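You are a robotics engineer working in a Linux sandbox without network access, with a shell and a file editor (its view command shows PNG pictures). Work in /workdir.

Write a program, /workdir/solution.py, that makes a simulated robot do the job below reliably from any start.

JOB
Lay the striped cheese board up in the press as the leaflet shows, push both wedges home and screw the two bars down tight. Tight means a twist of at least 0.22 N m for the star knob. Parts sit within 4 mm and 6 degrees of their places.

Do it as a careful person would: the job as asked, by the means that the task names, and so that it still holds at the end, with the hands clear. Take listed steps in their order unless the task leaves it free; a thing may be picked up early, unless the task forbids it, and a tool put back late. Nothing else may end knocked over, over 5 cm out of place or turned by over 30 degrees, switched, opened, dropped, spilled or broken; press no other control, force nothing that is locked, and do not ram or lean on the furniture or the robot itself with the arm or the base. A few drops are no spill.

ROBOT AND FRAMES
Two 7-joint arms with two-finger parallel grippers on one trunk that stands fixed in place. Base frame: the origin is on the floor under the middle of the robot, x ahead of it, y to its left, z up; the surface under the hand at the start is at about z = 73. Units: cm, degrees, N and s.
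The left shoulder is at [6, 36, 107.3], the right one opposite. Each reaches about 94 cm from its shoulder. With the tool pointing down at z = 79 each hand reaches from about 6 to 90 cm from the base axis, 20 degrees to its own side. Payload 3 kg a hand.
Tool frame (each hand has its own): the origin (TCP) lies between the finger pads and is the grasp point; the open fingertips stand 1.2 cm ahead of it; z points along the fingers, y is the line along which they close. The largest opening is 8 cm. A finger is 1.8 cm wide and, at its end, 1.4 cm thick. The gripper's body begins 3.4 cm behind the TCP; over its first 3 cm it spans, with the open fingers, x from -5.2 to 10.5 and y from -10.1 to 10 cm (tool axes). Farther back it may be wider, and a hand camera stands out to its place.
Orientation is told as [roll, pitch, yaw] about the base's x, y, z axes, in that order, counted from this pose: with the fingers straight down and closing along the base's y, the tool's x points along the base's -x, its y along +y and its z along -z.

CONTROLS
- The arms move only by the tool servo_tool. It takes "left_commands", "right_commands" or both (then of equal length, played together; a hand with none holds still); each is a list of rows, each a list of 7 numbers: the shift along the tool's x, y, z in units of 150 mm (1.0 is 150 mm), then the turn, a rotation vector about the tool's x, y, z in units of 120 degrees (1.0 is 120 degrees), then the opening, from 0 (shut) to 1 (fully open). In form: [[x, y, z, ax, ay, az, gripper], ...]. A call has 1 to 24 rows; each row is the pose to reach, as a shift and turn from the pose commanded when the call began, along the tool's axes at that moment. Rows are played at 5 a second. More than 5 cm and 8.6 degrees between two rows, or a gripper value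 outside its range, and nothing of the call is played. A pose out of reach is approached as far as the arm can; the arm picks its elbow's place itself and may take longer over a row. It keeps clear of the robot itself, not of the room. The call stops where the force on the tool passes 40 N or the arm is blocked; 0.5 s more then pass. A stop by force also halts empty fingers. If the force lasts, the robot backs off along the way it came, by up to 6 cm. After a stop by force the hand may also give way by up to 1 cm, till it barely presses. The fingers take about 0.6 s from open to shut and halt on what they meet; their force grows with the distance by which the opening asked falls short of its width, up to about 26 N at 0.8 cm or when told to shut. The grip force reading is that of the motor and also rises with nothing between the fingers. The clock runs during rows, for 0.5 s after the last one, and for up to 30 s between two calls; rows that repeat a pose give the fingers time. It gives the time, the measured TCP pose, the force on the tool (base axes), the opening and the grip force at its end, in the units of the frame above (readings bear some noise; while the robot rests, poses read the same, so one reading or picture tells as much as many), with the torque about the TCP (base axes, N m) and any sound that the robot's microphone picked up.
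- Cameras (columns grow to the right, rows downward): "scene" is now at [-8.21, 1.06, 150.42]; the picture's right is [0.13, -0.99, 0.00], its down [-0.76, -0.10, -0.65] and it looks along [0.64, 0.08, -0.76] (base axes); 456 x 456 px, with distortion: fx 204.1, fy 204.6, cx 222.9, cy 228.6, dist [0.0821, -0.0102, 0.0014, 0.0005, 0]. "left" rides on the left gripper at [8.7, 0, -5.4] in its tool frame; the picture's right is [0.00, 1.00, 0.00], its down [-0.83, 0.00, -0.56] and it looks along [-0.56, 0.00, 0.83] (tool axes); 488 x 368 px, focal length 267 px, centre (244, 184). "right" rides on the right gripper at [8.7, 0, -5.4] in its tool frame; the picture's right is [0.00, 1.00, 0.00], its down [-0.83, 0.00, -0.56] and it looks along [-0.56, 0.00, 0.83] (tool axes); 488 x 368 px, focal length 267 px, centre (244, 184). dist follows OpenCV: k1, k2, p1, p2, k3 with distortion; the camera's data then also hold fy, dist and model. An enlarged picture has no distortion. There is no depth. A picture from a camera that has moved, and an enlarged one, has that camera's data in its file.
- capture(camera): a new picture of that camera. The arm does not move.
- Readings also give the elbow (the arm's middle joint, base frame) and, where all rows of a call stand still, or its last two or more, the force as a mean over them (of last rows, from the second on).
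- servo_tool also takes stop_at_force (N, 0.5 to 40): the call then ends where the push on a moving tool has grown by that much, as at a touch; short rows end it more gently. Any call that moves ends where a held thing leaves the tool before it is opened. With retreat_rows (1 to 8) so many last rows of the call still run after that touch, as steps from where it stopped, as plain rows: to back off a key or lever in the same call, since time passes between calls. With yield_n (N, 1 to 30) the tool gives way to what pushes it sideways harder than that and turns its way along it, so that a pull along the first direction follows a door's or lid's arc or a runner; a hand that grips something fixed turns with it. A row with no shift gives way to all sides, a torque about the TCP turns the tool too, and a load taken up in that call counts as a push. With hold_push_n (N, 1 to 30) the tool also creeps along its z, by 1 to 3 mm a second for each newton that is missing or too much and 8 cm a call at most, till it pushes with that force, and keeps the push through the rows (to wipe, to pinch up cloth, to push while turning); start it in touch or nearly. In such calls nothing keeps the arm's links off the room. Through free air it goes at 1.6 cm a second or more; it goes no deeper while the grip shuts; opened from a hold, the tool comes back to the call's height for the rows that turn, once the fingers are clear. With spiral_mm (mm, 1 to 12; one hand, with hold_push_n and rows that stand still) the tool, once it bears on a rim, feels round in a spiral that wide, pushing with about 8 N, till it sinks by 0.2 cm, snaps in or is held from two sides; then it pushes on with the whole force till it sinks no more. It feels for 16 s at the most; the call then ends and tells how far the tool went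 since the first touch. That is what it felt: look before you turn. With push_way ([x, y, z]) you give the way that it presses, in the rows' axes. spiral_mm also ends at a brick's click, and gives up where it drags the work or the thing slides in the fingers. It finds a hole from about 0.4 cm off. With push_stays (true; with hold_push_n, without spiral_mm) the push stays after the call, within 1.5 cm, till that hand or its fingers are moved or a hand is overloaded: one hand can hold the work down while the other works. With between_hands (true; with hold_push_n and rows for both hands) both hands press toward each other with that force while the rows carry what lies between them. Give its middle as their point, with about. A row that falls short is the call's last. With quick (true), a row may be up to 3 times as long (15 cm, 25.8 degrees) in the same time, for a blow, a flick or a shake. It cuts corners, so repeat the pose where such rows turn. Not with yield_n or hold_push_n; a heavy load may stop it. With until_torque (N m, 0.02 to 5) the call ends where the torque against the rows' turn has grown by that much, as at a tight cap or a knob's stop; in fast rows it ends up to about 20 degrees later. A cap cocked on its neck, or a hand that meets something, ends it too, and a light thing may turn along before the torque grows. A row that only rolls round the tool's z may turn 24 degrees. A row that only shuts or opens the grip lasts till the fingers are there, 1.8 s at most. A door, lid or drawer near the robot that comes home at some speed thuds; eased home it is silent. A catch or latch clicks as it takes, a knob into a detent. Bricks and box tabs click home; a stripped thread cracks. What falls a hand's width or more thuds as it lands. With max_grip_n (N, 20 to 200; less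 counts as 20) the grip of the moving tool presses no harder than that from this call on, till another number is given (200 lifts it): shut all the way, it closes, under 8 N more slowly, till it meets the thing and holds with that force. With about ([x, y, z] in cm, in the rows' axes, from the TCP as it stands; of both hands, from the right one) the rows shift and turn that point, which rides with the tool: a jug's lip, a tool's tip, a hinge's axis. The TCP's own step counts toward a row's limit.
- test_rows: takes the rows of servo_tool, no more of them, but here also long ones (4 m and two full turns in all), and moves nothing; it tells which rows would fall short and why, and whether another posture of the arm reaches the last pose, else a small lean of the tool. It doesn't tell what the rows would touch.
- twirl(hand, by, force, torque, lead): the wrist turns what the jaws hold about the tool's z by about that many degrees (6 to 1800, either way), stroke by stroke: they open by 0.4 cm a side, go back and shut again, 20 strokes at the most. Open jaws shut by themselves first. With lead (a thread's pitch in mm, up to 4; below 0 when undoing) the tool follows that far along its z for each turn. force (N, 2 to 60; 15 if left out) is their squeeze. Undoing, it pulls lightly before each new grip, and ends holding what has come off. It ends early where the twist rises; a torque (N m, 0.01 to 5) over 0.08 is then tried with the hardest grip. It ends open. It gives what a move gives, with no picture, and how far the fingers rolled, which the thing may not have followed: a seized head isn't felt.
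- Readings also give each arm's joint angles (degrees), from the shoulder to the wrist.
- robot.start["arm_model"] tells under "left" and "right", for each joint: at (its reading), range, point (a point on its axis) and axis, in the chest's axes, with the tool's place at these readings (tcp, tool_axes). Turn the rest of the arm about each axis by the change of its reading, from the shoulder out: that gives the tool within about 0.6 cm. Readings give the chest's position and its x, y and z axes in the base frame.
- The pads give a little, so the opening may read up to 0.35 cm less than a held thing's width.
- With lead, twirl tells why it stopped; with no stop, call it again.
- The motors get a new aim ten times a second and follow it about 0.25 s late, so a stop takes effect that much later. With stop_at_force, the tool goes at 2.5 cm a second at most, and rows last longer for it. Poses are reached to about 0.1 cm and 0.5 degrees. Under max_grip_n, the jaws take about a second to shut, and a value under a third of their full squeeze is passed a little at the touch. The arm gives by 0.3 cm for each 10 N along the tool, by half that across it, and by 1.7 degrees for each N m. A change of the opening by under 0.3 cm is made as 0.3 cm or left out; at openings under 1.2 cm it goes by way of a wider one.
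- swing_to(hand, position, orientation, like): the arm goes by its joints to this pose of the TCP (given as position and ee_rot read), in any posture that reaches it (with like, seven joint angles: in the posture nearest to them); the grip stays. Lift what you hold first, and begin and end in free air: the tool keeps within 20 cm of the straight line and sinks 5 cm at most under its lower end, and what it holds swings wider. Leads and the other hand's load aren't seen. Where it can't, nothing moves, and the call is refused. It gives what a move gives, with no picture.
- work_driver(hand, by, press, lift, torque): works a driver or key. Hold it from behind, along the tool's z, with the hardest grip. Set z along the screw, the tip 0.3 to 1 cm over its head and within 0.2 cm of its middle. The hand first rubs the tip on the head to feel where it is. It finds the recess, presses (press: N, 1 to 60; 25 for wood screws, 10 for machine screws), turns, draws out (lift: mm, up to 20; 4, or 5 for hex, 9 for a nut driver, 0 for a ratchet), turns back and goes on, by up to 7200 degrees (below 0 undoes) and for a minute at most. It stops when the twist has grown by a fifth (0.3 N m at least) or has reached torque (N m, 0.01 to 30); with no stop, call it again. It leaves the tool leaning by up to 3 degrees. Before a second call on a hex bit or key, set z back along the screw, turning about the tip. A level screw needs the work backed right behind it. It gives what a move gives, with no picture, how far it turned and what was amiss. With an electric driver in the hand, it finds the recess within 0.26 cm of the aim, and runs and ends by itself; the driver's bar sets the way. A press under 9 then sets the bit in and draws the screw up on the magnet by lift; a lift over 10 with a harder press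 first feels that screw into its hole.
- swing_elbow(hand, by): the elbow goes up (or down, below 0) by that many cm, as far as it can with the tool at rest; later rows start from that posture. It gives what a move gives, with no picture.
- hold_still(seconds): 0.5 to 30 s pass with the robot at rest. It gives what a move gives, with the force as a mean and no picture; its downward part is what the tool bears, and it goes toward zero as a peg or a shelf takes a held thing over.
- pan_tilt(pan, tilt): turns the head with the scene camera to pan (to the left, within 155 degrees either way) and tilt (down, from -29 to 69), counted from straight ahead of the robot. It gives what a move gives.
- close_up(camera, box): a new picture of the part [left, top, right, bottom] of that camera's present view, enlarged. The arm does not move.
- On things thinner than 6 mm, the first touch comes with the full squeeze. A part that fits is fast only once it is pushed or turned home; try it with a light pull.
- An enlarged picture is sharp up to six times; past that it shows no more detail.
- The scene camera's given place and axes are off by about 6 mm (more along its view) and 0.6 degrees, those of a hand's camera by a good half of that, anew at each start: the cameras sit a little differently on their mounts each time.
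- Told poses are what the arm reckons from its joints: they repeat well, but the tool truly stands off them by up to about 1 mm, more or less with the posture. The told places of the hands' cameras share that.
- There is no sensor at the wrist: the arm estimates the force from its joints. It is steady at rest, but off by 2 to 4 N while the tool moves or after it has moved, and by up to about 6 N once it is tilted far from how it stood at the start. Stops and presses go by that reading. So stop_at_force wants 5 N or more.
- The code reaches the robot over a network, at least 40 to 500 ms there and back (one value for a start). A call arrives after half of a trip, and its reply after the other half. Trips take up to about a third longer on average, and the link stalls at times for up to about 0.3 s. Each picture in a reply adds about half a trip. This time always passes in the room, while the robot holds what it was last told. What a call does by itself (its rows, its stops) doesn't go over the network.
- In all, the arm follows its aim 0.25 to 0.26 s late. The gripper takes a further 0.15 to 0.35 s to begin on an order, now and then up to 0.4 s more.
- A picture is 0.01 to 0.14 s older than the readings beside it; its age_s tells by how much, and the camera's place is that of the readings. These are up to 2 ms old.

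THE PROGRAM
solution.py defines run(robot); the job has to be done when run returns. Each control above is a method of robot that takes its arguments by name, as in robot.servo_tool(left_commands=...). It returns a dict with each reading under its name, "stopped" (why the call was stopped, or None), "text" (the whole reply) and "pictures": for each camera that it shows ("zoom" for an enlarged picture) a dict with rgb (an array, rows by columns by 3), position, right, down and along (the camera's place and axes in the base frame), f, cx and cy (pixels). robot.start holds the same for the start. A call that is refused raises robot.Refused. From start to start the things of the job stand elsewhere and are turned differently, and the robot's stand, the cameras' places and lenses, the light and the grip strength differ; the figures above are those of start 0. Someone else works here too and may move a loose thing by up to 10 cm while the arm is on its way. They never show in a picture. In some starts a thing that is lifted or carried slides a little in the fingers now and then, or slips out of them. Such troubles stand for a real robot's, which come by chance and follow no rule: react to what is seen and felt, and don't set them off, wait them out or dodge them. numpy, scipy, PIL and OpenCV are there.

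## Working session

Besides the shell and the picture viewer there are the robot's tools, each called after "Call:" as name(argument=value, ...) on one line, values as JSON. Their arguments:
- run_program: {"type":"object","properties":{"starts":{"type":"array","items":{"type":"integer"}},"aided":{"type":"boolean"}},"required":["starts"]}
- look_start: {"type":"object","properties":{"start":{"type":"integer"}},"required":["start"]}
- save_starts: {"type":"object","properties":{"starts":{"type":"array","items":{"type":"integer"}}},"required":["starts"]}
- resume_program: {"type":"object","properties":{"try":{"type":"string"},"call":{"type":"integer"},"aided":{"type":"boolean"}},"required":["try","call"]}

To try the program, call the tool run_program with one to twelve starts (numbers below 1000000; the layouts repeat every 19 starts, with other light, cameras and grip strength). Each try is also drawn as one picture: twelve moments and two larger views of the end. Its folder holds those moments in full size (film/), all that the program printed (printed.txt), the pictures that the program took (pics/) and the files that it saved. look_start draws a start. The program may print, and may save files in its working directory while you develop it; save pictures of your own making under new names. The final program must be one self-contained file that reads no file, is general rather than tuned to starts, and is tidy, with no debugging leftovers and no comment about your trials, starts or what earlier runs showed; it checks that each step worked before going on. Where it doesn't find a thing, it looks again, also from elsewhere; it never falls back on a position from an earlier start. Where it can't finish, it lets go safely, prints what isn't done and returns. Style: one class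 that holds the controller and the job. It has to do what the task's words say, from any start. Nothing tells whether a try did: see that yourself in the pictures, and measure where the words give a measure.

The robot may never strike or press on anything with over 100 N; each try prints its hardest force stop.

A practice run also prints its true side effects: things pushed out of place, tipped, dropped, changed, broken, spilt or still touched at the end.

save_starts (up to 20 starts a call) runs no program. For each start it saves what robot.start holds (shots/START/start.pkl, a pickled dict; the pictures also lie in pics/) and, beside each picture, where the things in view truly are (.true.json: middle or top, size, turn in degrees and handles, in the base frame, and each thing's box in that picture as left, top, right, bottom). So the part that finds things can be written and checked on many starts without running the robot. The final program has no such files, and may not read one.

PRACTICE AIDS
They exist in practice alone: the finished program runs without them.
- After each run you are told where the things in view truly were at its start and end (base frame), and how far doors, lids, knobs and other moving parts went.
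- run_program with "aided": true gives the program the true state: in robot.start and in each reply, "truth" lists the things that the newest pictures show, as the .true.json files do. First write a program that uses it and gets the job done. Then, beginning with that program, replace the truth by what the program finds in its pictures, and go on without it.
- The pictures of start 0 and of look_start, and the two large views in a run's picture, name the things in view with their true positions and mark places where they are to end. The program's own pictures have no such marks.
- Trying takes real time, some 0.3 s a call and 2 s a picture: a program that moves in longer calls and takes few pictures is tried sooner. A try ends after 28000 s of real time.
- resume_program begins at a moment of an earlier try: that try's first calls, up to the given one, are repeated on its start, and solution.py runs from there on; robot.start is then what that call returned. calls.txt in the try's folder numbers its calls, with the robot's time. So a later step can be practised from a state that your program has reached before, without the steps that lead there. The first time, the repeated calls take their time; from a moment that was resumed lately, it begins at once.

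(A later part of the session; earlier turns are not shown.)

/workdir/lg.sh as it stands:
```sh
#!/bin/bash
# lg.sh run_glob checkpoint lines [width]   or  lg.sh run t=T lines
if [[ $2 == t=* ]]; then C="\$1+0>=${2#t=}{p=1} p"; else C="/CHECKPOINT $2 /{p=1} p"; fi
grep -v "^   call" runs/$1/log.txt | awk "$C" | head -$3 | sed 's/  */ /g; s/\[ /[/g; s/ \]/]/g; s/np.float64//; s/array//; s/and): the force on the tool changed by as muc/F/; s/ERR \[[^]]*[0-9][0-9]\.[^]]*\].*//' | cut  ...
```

Call:
run_program(starts=[6,9,11,13,16,17,18,5], aided=true)

```text
start 6: the program ran to its end; ended at 2125 s after 981 calls; force stops 0; side effects: none; picture: runs/028_start6/film.png
truly, at the start (base frame, cm): brown hardwood strip middle [68.5, 18.8, 75.3], turned -91.0 degrees; cream hardwood strip middle [68.8, -25.6, 75.3], turned -89.0 degrees; red hardwood strip middle [69.1, 28.0, 75.3], turned -90.0 degrees; cream hardwood strip middle [68.5, 23.4, 75.3], turned -91.0 degrees; orange hardwood strip middle [68.8, -16.4, 75.3], turned -89.0 degrees; brown hardwood strip middle [69.1, -30.2, 75.3], turned -90.0 degrees; orange hardwood strip middle [68.5, 37.2, 75.3], turned -91.0 degrees; cream hardwood strip middle [68.8, -21.0, 75.3], turned -89.0 degrees; red hardwood strip middle [69.1, -34.8, 75.3], turned -90.0 degrees; cream hardwood strip middle [55.1, 30.3, 75.3], turned 0.0 degrees; brown hardwood strip middle [68.8, 32.6, 75.3], turned -89.0 degrees; oak wedge middle [81.2, -40.4, 76.5], turned 23.0 degrees; oak wedge middle [88.3, -38.7, 76.5], turned 81.0 degrees; clamping bar middle [46.7, 16.6, 75.1], turned 71.0 degrees; clamping bar middle [53.0, -28.8, 75.4], turned -90.0 degrees; star knob middle [84.8, 45.0, 75.3], turned 24.0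 degrees
truly, at the end (base frame, cm): brown hardwood strip middle [66.1, -5.9, 78.0], turned -90.0 degrees; cream hardwood strip middle [66.1, 6.7, 78.0], turned -90.0 degrees; red hardwood strip middle [66.2, -2.7, 78.0], turned -90.0 degrees; cream hardwood strip middle [66.2, -4.1, 78.0], turned -90.0 degrees; orange hardwood strip middle [66.1, 0.5, 78.0], turned -90.0 degrees; brown hardwood strip middle [66.1, 2.7, 78.0], turned -90.0 degrees; orange hardwood strip middle [66.1, 4.9, 78.0], turned -90.0 degrees; cream hardwood strip middle [66.1, 9.5, 78.0], turned -90.0 degrees; red hardwood strip middle [66.2, 8.1, 78.0], turned -90.0 degrees; cream hardwood strip middle [66.2, -1.3, 78.0], turned 90.0 degrees; brown hardwood strip middle [66.1, 11.3, 78.0], turned -90.0 degrees; oak wedge middle [69.5, -8.6, 79.2], turned -91.0 degrees; oak wedge middle [62.9, -8.6, 79.2], turned -91.0 degrees; clamping bar middle [57.9, 1.1, 80.3], turned 90.0 degrees; clamping bar middle [74.3, 1.2, 80.3], turned -90.0 degrees; star knob middle [74.4, 13.3, 82.6], turned -159.0 degrees
Trying again: the cream is not where it was

start 9: the program ran to its end; ended at 2262 s after 1015 calls; force stops 0; side effects: none; picture: runs/028_start9/film.png
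truly, at the start (base frame, cm): brown hardwood strip middle [68.5, 23.8, 75.3], turned -91.0 degrees; cream hardwood strip middle [68.8, -20.6, 75.3], turned -89.0 degrees; red hardwood strip middle [69.1, 33.0, 75.3], turned -90.0 degrees; cream hardwood strip middle [68.5, 28.4, 75.3], turned -91.0 degrees; orange hardwood strip middle [68.8, -11.4, 75.3], turned -89.0 degrees; brown hardwood strip middle [69.1, -25.2, 75.3], turned -90.0 degrees; orange hardwood strip middle [68.5, 42.2, 75.3], turned -91.0 degrees; cream hardwood strip middle [68.8, -16.0, 75.3], turned -89.0 degrees; red hardwood strip middle [63.1, -31.2, 75.3], turned -79.0 degrees; cream hardwood strip middle [46.2, 36.0, 74.1], turned 6.0 degrees; brown hardwood strip middle [68.8, 37.6, 75.3], turned -89.0 degrees; oak wedge middle [83.7, -23.4, 76.5], turned -78.0 degrees; oak wedge middle [85.1, -31.2, 76.5], turned 168.0 degrees; clamping bar middle [53.0, 36.2, 75.4], turned -90.0 degrees; clamping bar middle [43.2, -15.7, 74.7], turned 107.0 degrees; star knob middle [83.3, 49.3, 75.3], turned -45.0 degrees
truly, at the end (base frame, cm): brown hardwood strip middle [66.3, -0.9, 78.0], turned -90.0 degrees; cream hardwood strip middle [66.3, 3.7, 78.0], turned -90.0 degrees; red hardwood strip middle [66.2, 13.1, 78.0], turned -90.0 degrees; cream hardwood strip middle [66.2, 14.5, 78.0], turned -90.0 degrees; orange hardwood strip middle [66.2, 5.5, 78.0], turned -90.0 degrees; brown hardwood strip middle [66.2, 7.7, 78.0], turned -90.0 degrees; orange hardwood strip middle [66.2, 9.9, 78.0], turned -90.0 degrees; cream hardwood strip middle [66.2, 11.7, 78.0], turned -90.0 degrees; red hardwood strip middle [66.2, 2.3, 78.0], turned 90.0 degrees; cream hardwood strip middle [66.3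, 0.9, 78.0], turned 90.0 degrees; brown hardwood strip middle [66.3, 16.3, 78.0], turned -90.0 degrees; oak wedge middle [69.6, -3.6, 79.2], turned -90.0 degrees; oak wedge middle [63.0, -3.6, 79.2], turned -90.0 degrees; clamping bar middle [74.4, 6.2, 80.3], turned -90.0 degrees; clamping bar middle [58.0, 6.2, 80.3], turned 90.0 degrees; star knob middle [74.5, 18.4, 82.6], turned 154.0 degrees

start 11: the program ran to its end; ended at 2363 s after 1052 calls; force stops 0; side effects: none; picture: runs/028_start11/film.png
truly, at the start (base frame, cm): brown hardwood strip middle [68.5, 23.8, 75.3], turned -91.0 degrees; cream hardwood strip middle [68.8, -20.6, 75.3], turned -89.0 degrees; red hardwood strip middle [69.1, 33.0, 75.3], turned -90.0 degrees; cream hardwood strip middle [68.5, 28.4, 75.3], turned -91.0 degrees; orange hardwood strip middle [68.8, -11.4, 75.3], turned -89.0 degrees; brown hardwood strip middle [69.1, -25.2, 75.3], turned -90.0 degrees; orange hardwood strip middle [68.5, 42.2, 75.3], turned -91.0 degrees; cream hardwood strip middle [68.8, -16.0, 75.3], turned -89.0 degrees; red hardwood strip middle [68.8, -31.4, 75.3], turned -105.0 degrees; cream hardwood strip middle [68.5, 46.8, 75.3], turned -91.0 degrees; brown hardwood strip middle [68.8, 37.6, 75.3], turned -89.0 degrees; oak wedge middle [87.3, -36.2, 76.5], turned 44.0 degrees; oak wedge middle [85.1, -23.0, 76.5], turned -3.0 degrees; clamping bar middle [46.9, 35.5, 75.2], turned 113.0 degrees; clamping bar middle [46.2, -16.4, 75.0], turned -102.0 degrees; star knob middle [91.9, 41.5, 75.3], turned 98.0 degrees
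truly, at the end (base frame, cm): brown hardwood strip middle [66.1, -0.8, 78.0], turned -90.0 degrees; cream hardwood strip middle [66.2, 3.8, 78.0], turned -90.0 degrees; red hardwood strip middle [66.1, 13.2, 78.0], turned -90.0 degrees; cream hardwood strip middle [66.1, 14.6, 78.0], turned -90.0 degrees; orange hardwood strip middle [66.1, 5.6, 78.0], turned -90.0 degrees; brown hardwood strip middle [66.1, 7.8, 78.0], turned 90.0 degrees; orange hardwood strip middle [66.1, 10.0, 78.0], turned -90.0 degrees; cream hardwood strip middle [66.1, 11.8, 78.0], turned -90.0 degrees; red hardwood strip middle [66.2, 2.4, 78.0], turned -90.0 degrees; cream hardwood strip middle [66.2, 1.0, 78.0], turned -90.0 degrees; brown hardwood strip middle [66.0, 16.4, 78.0], turned -90.0 degrees; oak wedge middle [62.9, -3.5, 79.2], turned -90.0 degrees; oak wedge middle [69.5, -3.5, 79.2], turned -90.0 degrees; clamping bar middle [57.9, 6.2, 80.3], turned 90.0 degrees; clamping bar middle [74.3, 6.3, 80.3], turned -90.0 degrees; star knob middle [74.4, -5.9, 82.6], turned 175.0 degrees
Trying again: the brown is not where it was
Trying again: the fingers find no room round the knob

start 13: the program ran to its end; ended at 1480 s after 912 calls; force stops 0; side effects: none; picture: runs/028_start13/film.png
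truly, at the start (base frame, cm): brown hardwood strip middle [63.1, 16.9, 75.3], turned -80.0 degrees; cream hardwood strip middle [68.8, -30.6, 75.3], turned -89.0 degrees; red hardwood strip middle [69.1, 23.0, 75.3], turned -90.0 degrees; cream hardwood strip middle [46.0, 18.3, 73.7], turned 89.0 degrees; orange hardwood strip middle [68.8, -21.4, 75.3], turned -89.0 degrees; brown hardwood strip middle [69.1, -35.2, 75.3], turned -90.0 degrees; orange hardwood strip middle [68.5, 32.2, 75.3], turned -91.0 degrees; cream hardwood strip middle [68.8, -26.0, 75.3], turned -89.0 degrees; red hardwood strip middle [69.1, -39.8, 75.3], turned -90.0 degrees; cream hardwood strip middle [68.5, 36.8, 75.3], turned -91.0 degrees; brown hardwood strip middle [70.3, 26.7, 75.3], turned 93.0 degrees; oak wedge middle [82.7, -44.7, 76.5], turned -102.0 degrees; oak wedge middle [86.1, -32.5, 76.5], turned -7.0 degrees; clamping bar middle [43.1, 12.5, 74.2], turned -89.0 degrees; clamping bar middle [46.0, -23.1, 74.2], turned 91.0 degrees; star knob middle [88.3, 39.5, 75.3], turned -57.0 degrees
truly, at the end (base frame, cm): brown hardwood strip middle [66.3, 6.3, 78.0], turned 90.0 degrees; cream hardwood strip middle [66.3, 1.7, 78.0], turned -90.0 degrees; red hardwood strip middle [66.4, -7.7, 78.0], turned 90.0 degrees; cream hardwood strip middle [43.6, 11.5, 73.7], turned -173.0 degrees; orange hardwood strip middle [66.4, -4.5, 78.0], turned -90.0 degrees; brown hardwood strip middle [66.2, -2.3, 78.0], turned -90.0 degrees; orange hardwood strip middle [66.3, -0.1, 78.0], turned -90.0 degrees; cream hardwood strip middle [66.4, 4.5, 78.0], turned -90.0 degrees; red hardwood strip middle [66.3, 3.1, 78.0], turned -90.0 degrees; cream hardwood strip middle [66.3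, -6.3, 78.0], turned -90.0 degrees; brown hardwood strip middle [70.3, 26.7, 75.3], turned 93.0 degrees; oak wedge middle [82.7, -44.7, 76.5], turned -102.0 degrees; oak wedge middle [86.1, -32.5, 76.5], turned -7.0 degrees; clamping bar middle [40.1, 11.2, 74.2], turned -90.0 degrees; clamping bar middle [46.0, -23.1, 74.2], turned 91.0 degrees; star knob middle [88.3, 39.5, 75.3], turned -57.0 degrees
Trying again: a cream lies where no hand can get at it
Trying again: a cream lies where no hand can get at it
Trying again: a cream lies where no hand can get at it
Trying again: a cream lies where no hand can get at it
Trying again: a cream lies where no hand can get at it
Trying again: a cream lies where no hand can get at it
Trying again: a cream lies where no hand can get at it
Trying again: a cream lies where no hand can get at it
Trying again: a cream lies where no hand can get at it
Trying again: a cream lies where no hand can get at it
Trying again: a cream lies where no hand can get at it
Trying again: a cream lies where no hand can get at it
Trying again: a cream lies where no hand can get at it
Trying again: a cream lies where no hand can get at it
Trying again: a cream lies where no hand can get at it
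Trying again: a cream lies where no hand can get at it
Trying again: a cream lies where no hand can get at it
Trying again: a cream lies where no hand can get at it
Trying again: a cream lies where no hand can get at it
Trying again: a cream lies where no hand can get at it
Trying again: a cream lies where no hand can get at it
Trying again: a cream lies where no hand can get at it
Trying again: a cream lies where no hand can get at it
Trying again: a cream lies where no hand can get at it
Trying again: a cream lies where no hand can get at it
Trying again: a cream lies where no hand can get at it
Trying again: a cream lies where no hand can get at it
Trying again: a cream lies where no hand can get at it
Trying again: a cream lies where no hand can get at it
Trying again: a cream lies where no hand can get at it
Trying again: a cream lies where no hand can get at it
Trying again: a cream lies where no hand can get at it
Trying again: a cream lies where no hand can get at it
Trying again: a cream lies where no hand can get at it
Trying again: a cream lies where no hand can get at it
Trying again: a cream lies where no hand can get at it
Trying again: a cream lies where no hand can get at it
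Stopped: no cream is to be found. Not done: cream strip, brown strip, wedge, wedge, bar, bar, knob, knob, knob, knob, tightening.

start 16: the program ran to its end; ended at 2232 s after 920 calls; force stops 0; side effects: none; picture: runs/028_start16/film.png
truly, at the start (base frame, cm): brown hardwood strip middle [68.5, 23.8, 75.3], turned -91.0 degrees; cream hardwood strip middle [68.8, -20.6, 75.3], turned -89.0 degrees; red hardwood strip middle [69.1, 33.0, 75.3], turned -90.0 degrees; cream hardwood strip middle [68.5, 28.4, 75.3], turned -91.0 degrees; orange hardwood strip middle [68.8, -11.4, 75.3], turned -89.0 degrees; brown hardwood strip middle [69.1, -25.2, 75.3], turned -90.0 degrees; orange hardwood strip middle [68.5, 42.2, 75.3], turned -91.0 degrees; cream hardwood strip middle [68.8, -16.0, 75.3], turned -89.0 degrees; red hardwood strip middle [69.1, -29.8, 75.3], turned -90.0 degrees; cream hardwood strip middle [68.5, 46.8, 75.3], turned -91.0 degrees; brown hardwood strip middle [68.8, 37.6, 75.3], turned -89.0 degrees; oak wedge middle [84.5, -24.7, 76.5], turned 91.0 degrees; oak wedge middle [79.5, -33.9, 76.5], turned 98.0 degrees; clamping bar middle [49.3, 27.7, 75.4], turned -84.0 degrees; clamping bar middle [47.0, -9.3, 75.1], turned -106.0 degrees; star knob middle [84.3, 46.2, 75.3], turned -90.0 degrees
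truly, at the end (base frame, cm): brown hardwood strip middle [66.0, -0.9, 78.0], turned -90.0 degrees; cream hardwood strip middle [66.1, 3.7, 78.0], turned -90.0 degrees; red hardwood strip middle [66.0, 13.1, 78.0], turned -90.0 degrees; cream hardwood strip middle [66.0, 14.5, 78.0], turned -90.0 degrees; orange hardwood strip middle [66.0, 5.5, 78.0], turned -90.0 degrees; brown hardwood strip middle [66.0, 7.7, 78.0], turned -90.0 degrees; orange hardwood strip middle [66.1, 9.9, 78.0], turned -90.0 degrees; cream hardwood strip middle [66.0, 11.7, 78.0], turned -90.0 degrees; red hardwood strip middle [66.0, 2.3, 78.0], turned -90.0 degrees; cream hardwood strip middle [66.1, 0.9, 78.0], turned -90.0 degrees; brown hardwood strip middle [66.0, 16.3, 78.0], turned -90.0 degrees; oak wedge middle [62.8, -3.6, 79.2], turned -90.0 degrees; oak wedge middle [69.4, -3.6, 79.2], turned -90.0 degrees; clamping bar middle [57.8, 6.1, 80.3], turned -90.0 degrees; clamping bar middle [74.2, 6.2, 80.3], turned -90.0 degrees; star knob middle [74.3, 18.4, 82.6], turned -143.0 degrees
Trying again: the bar is not where it was

start 17: the program ran to its end; ended at 2175 s after 1004 calls; force stops 0; side effects: none; picture: runs/028_start17/film.png
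truly, at the start (base frame, cm): brown hardwood strip middle [68.5, 28.8, 75.3], turned -91.0 degrees; cream hardwood strip middle [68.8, -15.6, 75.3], turned -89.0 degrees; red hardwood strip middle [69.1, 38.0, 75.3], turned -90.0 degrees; cream hardwood strip middle [68.5, 33.4, 75.3], turned -91.0 degrees; orange hardwood strip middle [45.0, -5.4, 74.1], turned -9.0 degrees; brown hardwood strip middle [69.1, -20.2, 75.3], turned -90.0 degrees; orange hardwood strip middle [68.5, 47.2, 75.3], turned -91.0 degrees; cream hardwood strip middle [68.8, -11.0, 75.3], turned -89.0 degrees; red hardwood strip middle [69.1, -24.8, 75.3], turned -90.0 degrees; cream hardwood strip middle [68.5, 51.8, 75.3], turned -91.0 degrees; brown hardwood strip middle [68.8, 42.6, 75.3], turned -89.0 degrees; oak wedge middle [89.7, -25.0, 76.5], turned 39.0 degrees; oak wedge middle [80.0, -29.2, 76.5], turned -11.0 degrees; clamping bar middle [49.1, 40.9, 75.4], turned -114.0 degrees; clamping bar middle [53.0, -18.8, 75.4], turned -90.0 degrees; star knob middle [84.8, 49.3, 75.3], turned -106.0 degrees
truly, at the end (base frame, cm): brown hardwood strip middle [66.0, 4.1, 78.0], turned -91.0 degrees; cream hardwood strip middle [66.2, 16.7, 78.0], turned -91.0 degrees; red hardwood strip middle [66.2, 18.1, 78.0], turned -91.0 degrees; cream hardwood strip middle [66.3, 19.5, 78.0], turned -91.0 degrees; orange hardwood strip middle [66.2, 10.5, 78.0], turned -91.0 degrees; brown hardwood strip middle [66.1, 12.7, 78.0], turned -91.0 degrees; orange hardwood strip middle [66.2, 14.9, 78.0], turned -91.0 degrees; cream hardwood strip middle [66.1, 5.9, 78.0], turned -91.0 degrees; red hardwood strip middle [66.0, 7.3, 78.0], turned -91.0 degrees; cream hardwood strip middle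 [66.2, 8.7, 78.0], turned -91.0 degrees; brown hardwood strip middle [66.2, 21.3, 78.0], turned -91.0 degrees; oak wedge middle [62.7, 1.4, 79.2], turned -91.0 degrees; oak wedge middle [69.3, 1.4, 79.2], turned -90.0 degrees; clamping bar middle [57.9, 11.4, 80.3], turned -91.0 degrees; clamping bar middle [74.3, 11.2, 80.3], turned -91.0 degrees; star knob middle [74.2, -1.1, 82.6], turned 115.0 degrees
Trying again: the red is not where it was

start 18: the program ran to its end; ended at 2268 s after 1094 calls; force stops 0; side effects: none; picture: runs/028_start18/film.png
truly, at the start (base frame, cm): brown hardwood strip middle [68.5, 18.8, 75.3], turned -91.0 degrees; cream hardwood strip middle [68.8, -25.6, 75.3], turned -89.0 degrees; red hardwood strip middle [69.1, 28.0, 75.3], turned -90.0 degrees; cream hardwood strip middle [68.5, 23.4, 75.3], turned -91.0 degrees; orange hardwood strip middle [43.3, 3.1, 74.8], turned 36.0 degrees; brown hardwood strip middle [69.1, -30.2, 75.3], turned -90.0 degrees; orange hardwood strip middle [68.5, 37.2, 75.3], turned -91.0 degrees; cream hardwood strip middle [68.8, -21.0, 75.3], turned -89.0 degrees; red hardwood strip middle [69.1, -34.8, 75.3], turned -90.0 degrees; cream hardwood strip middle [77.9, 44.3, 75.3], turned -87.0 degrees; brown hardwood strip middle [68.8, 32.6, 75.3], turned -89.0 degrees; oak wedge middle [93.9, -25.6, 76.5], turned -162.0 degrees; oak wedge middle [80.4, -41.8, 76.5], turned 58.0 degrees; clamping bar middle [45.0, 28.8, 75.1], turned -55.0 degrees; clamping bar middle [46.2, -22.6, 75.0], turned 76.0 degrees; star knob middle [93.1, 37.8, 75.3], turned 99.0 degrees
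truly, at the end (base frame, cm): brown hardwood strip middle [66.3, -5.9, 78.0], turned -90.0 degrees; cream hardwood strip middle [66.4, -1.3, 78.0], turned -90.0 degrees; red hardwood strip middle [66.3, 8.1, 78.0], turned -90.0 degrees; cream hardwood strip middle [66.3, 9.5, 78.0], turned -90.0 degrees; orange hardwood strip middle [66.3, 0.5, 78.0], turned -90.0 degrees; brown hardwood strip middle [66.2, 2.7, 78.0], turned -90.0 degrees; orange hardwood strip middle [66.2, 4.9, 78.0], turned -90.0 degrees; cream hardwood strip middle [66.2, 6.7, 78.0], turned -90.0 degrees; red hardwood strip middle [66.4, -2.7, 78.0], turned -90.0 degrees; cream hardwood strip middle [66.3, -4.1, 78.0], turned -90.0 degrees; brown hardwood strip middle [66.3, 11.3, 78.0], turned -90.0 degrees; oak wedge middle [63.0, -8.6, 79.2], turned -90.0 degrees; oak wedge middle [69.6, -8.6, 79.2], turned -89.0 degrees; clamping bar middle [74.4, 1.1, 80.3], turned -90.0 degrees; clamping bar middle [58.2, 1.2, 80.3], turned 90.0 degrees; star knob middle [74.5, -11.0, 82.6], turned -120.0 degrees
Trying again: stopped in row 10 (left hand): the held thing left the tool; the commanded pose is now the measured one
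Trying again: the cream slipped out

start 5: the program ran to its end; ended at 2576 s after 1076 calls; force stops 0; side effects: none; picture: runs/028_start5/film.png
truly, at the start (base frame, cm): brown hardwood strip middle [68.5, 23.8, 75.3], turned -91.0 degrees; cream hardwood strip middle [68.8, -20.6, 75.3], turned -89.0 degrees; red hardwood strip middle [69.1, 33.0, 75.3], turned -90.0 degrees; cream hardwood strip middle [43.1, 36.6, 74.1], turned 169.0 degrees; orange hardwood strip middle [68.8, -11.4, 75.3], turned -89.0 degrees; brown hardwood strip middle [69.1, -25.2, 75.3], turned -90.0 degrees; orange hardwood strip middle [68.5, 42.2, 75.3], turned -91.0 degrees; cream hardwood strip middle [68.8, -16.0, 75.3], turned -89.0 degrees; red hardwood strip middle [69.1, -29.8, 75.3], turned -90.0 degrees; cream hardwood strip middle [72.0, 50.8, 75.3], turned -89.0 degrees; brown hardwood strip middle [68.8, 37.6, 75.3], turned -89.0 degrees; oak wedge middle [93.8, -26.0, 76.5], turned 54.0 degrees; oak wedge middle [85.4, -37.0, 76.5], turned -139.0 degrees; clamping bar middle [53.0, 36.2, 75.4], turned -90.0 degrees; clamping bar middle [53.0, -23.8, 75.4], turned -90.0 degrees; star knob middle [94.4, 32.9, 75.3], turned -26.0 degrees
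truly, at the end (base frame, cm): brown hardwood strip middle [65.6, -0.9, 78.0], turned -91.0 degrees; cream hardwood strip middle [65.6, 3.7, 78.0], turned -91.0 degrees; red hardwood strip middle [65.7, 13.1, 78.0], turned -91.0 degrees; cream hardwood strip middle [65.7, 11.7, 78.0], turned 89.0 degrees; orange hardwood strip middle [65.7, 5.5, 78.0], turned -91.0 degrees; brown hardwood strip middle [65.7, 7.7, 78.0], turned -91.0 degrees; orange hardwood strip middle [65.7, 9.9, 78.0], turned -91.0 degrees; cream hardwood strip middle [65.6, 0.9, 78.0], turned -91.0 degrees; red hardwood strip middle [65.7, 2.3, 78.0], turned -91.0 degrees; cream hardwood strip middle [65.7, 14.5, 78.0], turned -91.0 degrees; brown hardwood strip middle [65.7, 16.3, 78.0], turned -91.0 degrees; oak wedge middle [62.3, -3.5, 79.2], turned -91.0 degrees; oak wedge middle [68.8, -3.6, 79.2], turned -90.0 degrees; clamping bar middle [57.6, 6.2, 80.3], turned -91.0 degrees; clamping bar middle [73.8, 6.2, 80.3], turned -91.0 degrees; star knob middle [57.3, -5.9, 82.6], turned -92.0 degrees
Trying again: the cream is not where it was
```

```bash
cd /workdir; ls runs/028_start13 | head -8 | tr '\n' ' '; ./lg.sh 028_start13 9 200 190 | grep -v joints | awk '{k=$2 $3 $4; if (c[$2]++<9) print}' | head -70
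```

```text
calls.txt film film.png log.txt pics printed.txt solution.py state0.pkl 755 CHECKPOINT 9 call 447
755 STEP cream [0. -5.3 1.1]
766 inspected cream [46. 18.41 73.67] [0. 1. -0.] [1. -0. -0.01] 0.76 ERR [0. 0.11 -0.03] yaw 89.0 tilt 90
766 drag cream [-0.5 -0.87 0.] 1.91 8.0 ((71.99999999999997), ([0., -0., 0.]))
781 dragged [-1.18 -2.26 -0.1] -0.03 [-0.6 -3.2 6.8] None
788 inspected cream [44.78 16.42 73.72] [-0.02 1. -0.] [1. 0.02 -0.02] 0.77 ERR [-0.02 0.02 0.02] yaw -179.0 tilt 90
788 TROUBLE a cream lies where no hand can get at it
795 inspected cream [44.78 16.43 73.69] [-0.02 1. -0.] [1. 0.02 0.] 0.76 ERR [-0.02 0.03 -0.01] yaw -179.0 tilt 90
795 TROUBLE a cream lies where no hand can get at it
801 inspected cream [44.8 16.42 73.67] [-0.02 1. -0.] [1. 0.02 0.01] 0.77 ERR [0. 0.02 -0.03] yaw -179.0 tilt 90
801 TROUBLE a cream lies where no hand can get at it
807 inspected cream [44.8 16.41 73.71] [-0.02 1. -0.] [1. 0.02 0.] 0.79 ERR [-0. 0.01 0.01] yaw -179.0 tilt 90
807 TROUBLE a cream lies where no hand can get at it
814 inspected cream [44.78 16.43 73.71] [-0.02 1. -0.] [1. 0.02 0.02] 0.77 ERR [-0.02 0.03 0.01] yaw -179.0 tilt 90
814 TROUBLE a cream lies where no hand can get at it
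820 inspected cream [44.79 16.42 73.69] [-0.02 1. -0.] [1. 0.02 0.] 0.78 ERR [-0.01 0.02 -0.01] yaw -179.0 tilt 90
820 TROUBLE a cream lies where no hand can get at it
827 inspected cream [44.81 16.43 73.67] [-0.02 1. -0.] [1. 0.02 -0.] 0.78 ERR [0.01 0.03 -0.03] yaw -179.0 tilt 90
827 TROUBLE a cream lies where no hand can get at it
833 inspected cream [44.78 16.43 73.7] [-0.02 1. -0.] [1. 0.02 0.] 0.76 ERR [-0.02 0.03 -0.] yaw -179.0 tilt 90
833 TROUBLE a cream lies where no hand can get at it
840 TROUBLE a cream lies where no hand can get at it
1025 drag cream [-0.26 -0.97 0.] 5.83 0 ((-96.0), ([0., -0., 0.]))
1041 dragged [-0.66 -2.5 -0.13] -0.13 [-1. -2.1 4.8] None
1049 drag cream [-0.26 -0.97 0.] 5.89 0 ((59.999999999999986), ([0., -0., 0.]))
1064 dragged [-0.63 -2.52 -0.08] -0.09 [-0.8 -2.1 5.2] None
1071 decoy cream [43.63 11.94 73.67]
1071 searching cream left
1090 found bar [40.12 11.29 74.21] 90 2 0.81
1090 searching cream left
1161 searching cream right
1213 searching cream left
1277 searching cream right
1335 found bar [45.98 -23.09 74.16] 91 2 0.81
1335 searching cream left
1404 searching cream right
1464 Traceback (most recent call last):
 File "solution.py", line 2100, in run
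 self.carry_out(step)
 ~~~~~~~~~~~~~~^^^^^^
 File "solution.py", line 2063, in carry_out
 self.advance(step)
 ~~~~~~~~~~~~^^^^^^
 File "solution.py", line 2050, in advance
 raise RuntimeError(f"no {step.kind} is to be found")
RuntimeError: no cream is to be found
```

```bash
cd /workdir && grep -h -e wrung runs/028_*/log.txt | sed 's/  */ /g' | cut -d' ' -f2- | tr '\n' ';'; echo; grep -h -B1 -e "wedge 20" runs/028_*/log.txt | sed 's/  */ /g' | grep -v "^--" | cut -c1-70
```

```text
wrung 0.09 [0.5 0.67 0.75];wrung 0.02 [0.16 0.48 0.47];wrung 0.22 [0.2 0.47 0.49];wrung -0.11 [0.48 0.5 0.51];wrung 0.14 [0.87 0.76 0.85];wrung 0.1 [0.59 0.6 0.61];wrung 0.27 [0.78 0.38 0.74];wrung 0.05 [0.79 0.56 0.77];wrung -0.09 [0.43 0.32 0.95];wrung 0.0 [0.43 0.34 0.24];wrung -0.07 [0.58 0.39 0.16];wrung -0.06 [0.39 0.47 0.32];wrung 0.15 [0.39 0.49 0.26];wrung -0.03 [0.44 0.55 0.28];wrung 0.16 [0.37 0.61 0.22];wrung -0.07 [0.46 0.68 0.6 ];wrung 0.01 [0.29 0.06 0.72];wrung -0.06 [0.58 0.34 0.68];wrung 0.01 [0.29 0.38 0.67];wrung 0.15 [0.22 0.22 0.37];wrung 0.07 [0.9 0.9 0.89];wrung 0.02 [0.82 0.89 0.71];wrung 0.13 [0.86 0.53 1. ];wrung 0.12 [0.71 0.82 0.75];wrung 0.01 [0.18 0.3 0.45];wrung 0.02 [-0.02 0.27 0.42 0.33];wrung -0.13 [0.5 0.61 0.44];wrung -0.03 [0.28 0.47 0.52];wrung -0.09 [0.45 0.69 0.64];wrung -0.05 [0.27 0.48 0.4 ];wrung 0.04 [0.41 0.43 0.54];wrung 0.0 [0.49 0.51 0.29];wrung 0.07 [0.2 0.3 0.24 0.48];wrung -0.19 [0.31 0.41 0.36];wrung 0.08 [-0.01 0.34 0.11 0.62];wrung -0.26 [0.36 0.44 0.5 ];wrung 0.09 [0.26 0.45 0.14];wrung -0.09 [0.4 0.61 0.35];wrung 0.15 [0.27 0.44 0.3 ];wrung -0.15 [0.59 0.49 0.53];wrung 0.07 [0.27 0.34 0.42];wrung 0.1 [0.82 0.77 0.68];wrung 0.08 [0.19 0.16 0.57];wrung 0.0 [0.52 0.71 1.03];wrung 0.09 [0.86 0.99 0.56];wrung 0.06 [0.75 0.8 0.64];wrung 0.08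 [0.8 0.9 0.7];wrung 0.06 [1.13 0.63 0.96];wrung -0.03 [0.32 0.46 0.35];wrung -0.01 [0.41 0.46 0.55];wrung -0.03 [0.4 0.52 0.2 ];wrung -0.06 [0.29 0.29 0.41];wrung -0.09 [0.66 0.79 0.48];wrung -0.01 [0.53 0.41 0.49];wrung -0.02 [0.48 0.65 0.59];wrung -0.04 [0.49 0.56 0.54];
 call 542 {'stopped in row 13 (right hand)': "the force on the tool ch
836 wedge 20 [0.02 0.07 0.05] [-7.7 -5.5 20.1]
 call 594 {'stopped in row 14 (right hand)': "the force on the tool ch
929 wedge 20 [ 0.04 -0.04 0.05] [-5.4 -5.3 19.5]
 call 519 {'stopped in row 13 (right hand)': "the force on the tool ch
896 wedge 20 [0.06 0.01 0.03] [-8.4 -5.3 19.2]
 call 551 {'stopped in row 13 (right hand)': "the force on the tool ch
964 wedge 20 [0.09 0.06 0.03] [-7.5 -6.9 19.4]
 call 543 {'stopped in row 15 (right hand)': "the force on the tool ch
799 wedge 20 [ 0. 0.01 -0.05] [-8.5 -6. 21. ]
 call 595 {'stopped in row 15 (left hand)': "the force on the tool cha
893 wedge 20 [ 0.03 -0.04 -0.03] [-6.1 5.3 18.8]
 call 624 {'stopped in row 15 (right hand)': "the force on the tool ch
920 wedge 20 [0.07 0.11 0.01] [-5. -0.7 19.5]
 call 676 {'stopped in row 14 (right hand)': "the force on the tool ch
1019 wedge 20 [0.06 0.05 0.03] [-6.5 -3.1 21.4]
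 call 568 {'stopped in row 13 (right hand)': "the force on the tool ch
971 wedge 20 [0.14 0.03 0.03] [-6.2 -3.8 18.9]
 call 620 {'stopped in row 15 (right hand)': "the force on the tool ch
1082 wedge 20 [0.05 0.01 0.03] [-3.9 -4.8 20.1]
 call 552 {'stopped in row 15 (right hand)': "the force on the tool ch
818 wedge 20 [-0.01 0.03 -0.04] [-8.1 -2.6 19.7]
 call 584 {'stopped in row 15 (right hand)': "the force on the tool ch
877 wedge 20 [ 0.14 0.01 -0.03] [-5.5 -2.9 21.6]
 call 603 {'stopped in row 14 (right hand)': "the force on the tool ch
967 wedge 20 [ 0.07 0.02 -0.09] [-3.4 -4.7 18.9]
 call 634 {'stopped in row 14 (right hand)': "the force on the tool ch
1023 wedge 20 [ 0.05 0.05 -0.06] [-5.6 -4.6 21. ]
```

```bash
cd /workdir && for r in runs/028_*; do awk '/STEP wedge/{p=1} /STEP bar/{p=0} p && / started /' $r/log.txt; done | sed 's/  */ /g' | cut -c1-80; grep -h "closed" runs/028_start13/log.txt | head -0; cat pk.py | head -30; cat off.py | head -60
```

```text
824 started [-0.04 -0.01 -0.82] [-2.5 -3.4 14.7] None
917 started [ 0.04 0. -1.1 ] [-3.5 -4.2 10.3] None
884 started [ 0.05 -0.01 -0.93] [-4. -4. 10.] None
951 started [-0.02 -0.07 -0.92] [ 0.1 -4.8 12.3] None
788 started [-0.02 0.02 -1.04] [-2.7 -3.9 8.2] None
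882 started [ 0.03 0. -1.06] [-1.8 1. 9.6] None
908 started [ 0.05 -0.03 -1.11] [-4.5 -2.4 8.4] None
1007 started [ 0. -0.03 -0.98] [-3.2 -3.8 10.8] None
947 started [ 0.09 0.03 -0.47] [-5.8 -6.3 11.6] None
959 started [ 0.04 -0.02 -0.9 ] [-5. -4.3 10.3] None
1069 started [ 0.01 0.07 -1.08] [-3.3 -5.2 8. ] None
806 started [ 0.02 0.03 -1.08] [-3.5 0.2 9.5] None
866 started [ 0.05 0.03 -1.01] [-3.5 -1.4 7.3] None
955 started [ 0.04 -0.05 -0.81] [-5.6 -3.7 13.1] None
1011 started [ 0. -0.02 -1.11] [-2. -3.6 7.9] None
from off import *
a=sys.argv[1:]; fs=[f for i in range(0,len(a),3) for f in timed('runs/'+a[i],float(a[i+1]),float(a[i+2]))]; print([os.path.basename(f) for f in fs])
sheet([cv2.resize(cv2.imread(f),(440,332),interpolation=cv2.INTER_AREA) for f in fs],min(4,len(fs)))
import glob,pickle,json,sys,time,os
os.environ['OPENBLAS_NUM_THREADS']='1'
_s=''.join(open(f).read() for f in sorted(glob.glob('/workdir/src/[0-8]*.py'))); open('/workdir/lib.py','w').write(_s)
exec(compile(_s,'/workdir/lib.py','exec'))
np.set_printoptions(precision=2,suppress=True,linewidth=200)
class Fake:
    def __init__(s,n): s.start=pickle.load(open(f'/workdir/shots/{n%19}/start.pkl','rb'))
    def capture(s,camera): return s.start
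def unslim(j,h,d):
    T=d['told']; v=j.view_of(dict(rgb=d['rgb'],position=T[:3,3],right=T[:3,0],down=T[:3,1],along=T[:3,2],f=d['focal'],cx=d['centre'][0]+.5,cy=d['centre'][1]+.5),h); return v
def load(run):
    n=int(run.split('start')[1]); d=pickle.load(open(run+'/survey.pkl','rb')); j=CheeseBoardJob(Fake(n)); j.log=lambda *a:None
    j.press,j.balance,j.mount_error=d['press'],d['balance'],d['mount']; rebalance(j)
    return j,[unslim(j,h,v) for h,v in d['V']],truth(n)
def truth(n):
    seen={}
    for c in ['scene','left','right']:
        for t in json.load(open(f'/workdir/shots/{n%19}/pics/000_{c}.true.json'))['things']:
            w=t['name'].split(); t['kind']=w[0] if 'strip' in w else w[-1]; seen[tuple(t['centre'])]=t
    return list(seen.values())
def draw(j,v,parts,sc=1):
    im=cv2.resize(np.ascontiguousarray(v.picture['rgb'][...,::-1]),None,fx=sc,fy=sc,interpolation=cv2.INTER_CUBIC)
    for p in parts:
        e=j.visible_edges(v,p.shape,p.at)
        for u in project(v,carry(p.at,e[:,0])): cv2.circle(im,tuple((((u+.5)*sc-.5)*8).astype(int)),7,(255,255,0),-1,cv2.LINE_AA,3)
    return im
def sheet(ims,cols):
    ims=ims+[ims[0]*0]*(-len(ims)%cols); cv2.imwrite('/workdir/m.png',np.vstack([np.hstack(ims[i:i+cols]) for i in range(0,len(ims),cols)]))
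def tint(j,V,p):
    j.colour_fit(j.best_views(V,carry(p.at,p.shape.points),5),p.kind,p.at); return j.last_tint
def compare(j,V,F,T,kinds):
    T=[t for t in T if t['kind'] in kinds]; used=set(); good=[]
    for p in F:
        c=[(np.linalg.norm(p.at[:3,3]-t['centre']),i) for i,t in enumerate(T) if t['kind']==p.kind]; e,i=min(c)
        if e<.4: used.add(i); good.append(p)
        else: print('  EXTRA',p.kind,p.at[:3,3],p.at[:3,0],'%.2f e=%.2f'%(p.score,e))
        if e<.4 and p.shape is not WIDE and abs(angle_between(p.at[:3,2]*(np.sign(p.at[2,2]) if p.kind in BEAMS else 1),UP)-T[i]['tilt'])>6: print('  TILT',p.kind,p.at[:3,3],p.at[:3,2],T[i]['tilt'])
    for i,t in enumerate(T):
        if i not in used: print('  MISSED',t['kind'],t['centre'],t['tilt'])
    print('  ',' '.join('%s %.2f'%(k,min(p.score for p in good if p.kind==k)) for k in kinds if any(p.kind==k for p in good)))
def topview(P,k=3,sc=2):
    Q=P[(P[:,0]>20.5)&(P[:,0]<110)&(abs(P[:,1])<74)]; Q=Q[np.argsort(Q[:,2])]
    H=np.zeros((90*k,150*k),np.uint8); H[((110-Q[:,0])*k).astype(int),((75-Q[:,1])*k).astype(int)]=np.clip(np.sqrt(np.maximum(Q[:,2]-72.5,.1)/25)*255,1,255)
    im=cv2.applyColorMap(H,cv2.COLORMAP_TURBO); im[H==0]=0; return cv2.resize(im,None,fx=sc,fy=sc,interpolation=0)
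def load2(run):
    j,V,T=load(run); E,S,H=pickle.load(open(run+'/relief.pkl','rb'))
    for v,h in zip(V,H): v.heights=h
    return j,V,T,E,S
def pic(f):
    d=json.load(open(f[:-3]+'json')); d['rgb']=cv2.imread(f)[...,::-1]; return d
def rawviews(run):
    n=int(run.split('start')[1]); j=CheeseBoardJob(Fake(n)); j.log=lambda *a:print(*[np.round(w,2) if isinstance(w,(float,np.floating,np.ndarray)) else w for w in a])
    fs=sorted(glob.glob(run+'/pics/*.png')); fs=fs[[i for i,f in enumerate(fs) if 'zoom' in f][0]+1:]; k=21 if int(run.split('/')[1][:3])>=14 else 9
    return j,{h:[j.view_of(pic(f),h) for f in fs if h in f][:8+k] for h in SIDE}
def load3(run):
    n=int(run.split('start')[1]); j=CheeseBoardJob(Fake(n)); j.log=print
    if os.path.exists(run+'/state0.pkl'):
        d,loose,_=pickle.load(open(run+'/state0.pkl','rb')); d['loose']=loose
    else: d=pickle.load(open(run+'/stock.pkl','rb'))
    vars(j).update(d); j.ground_tree=cKDTree(j.ground[:,:2])
```

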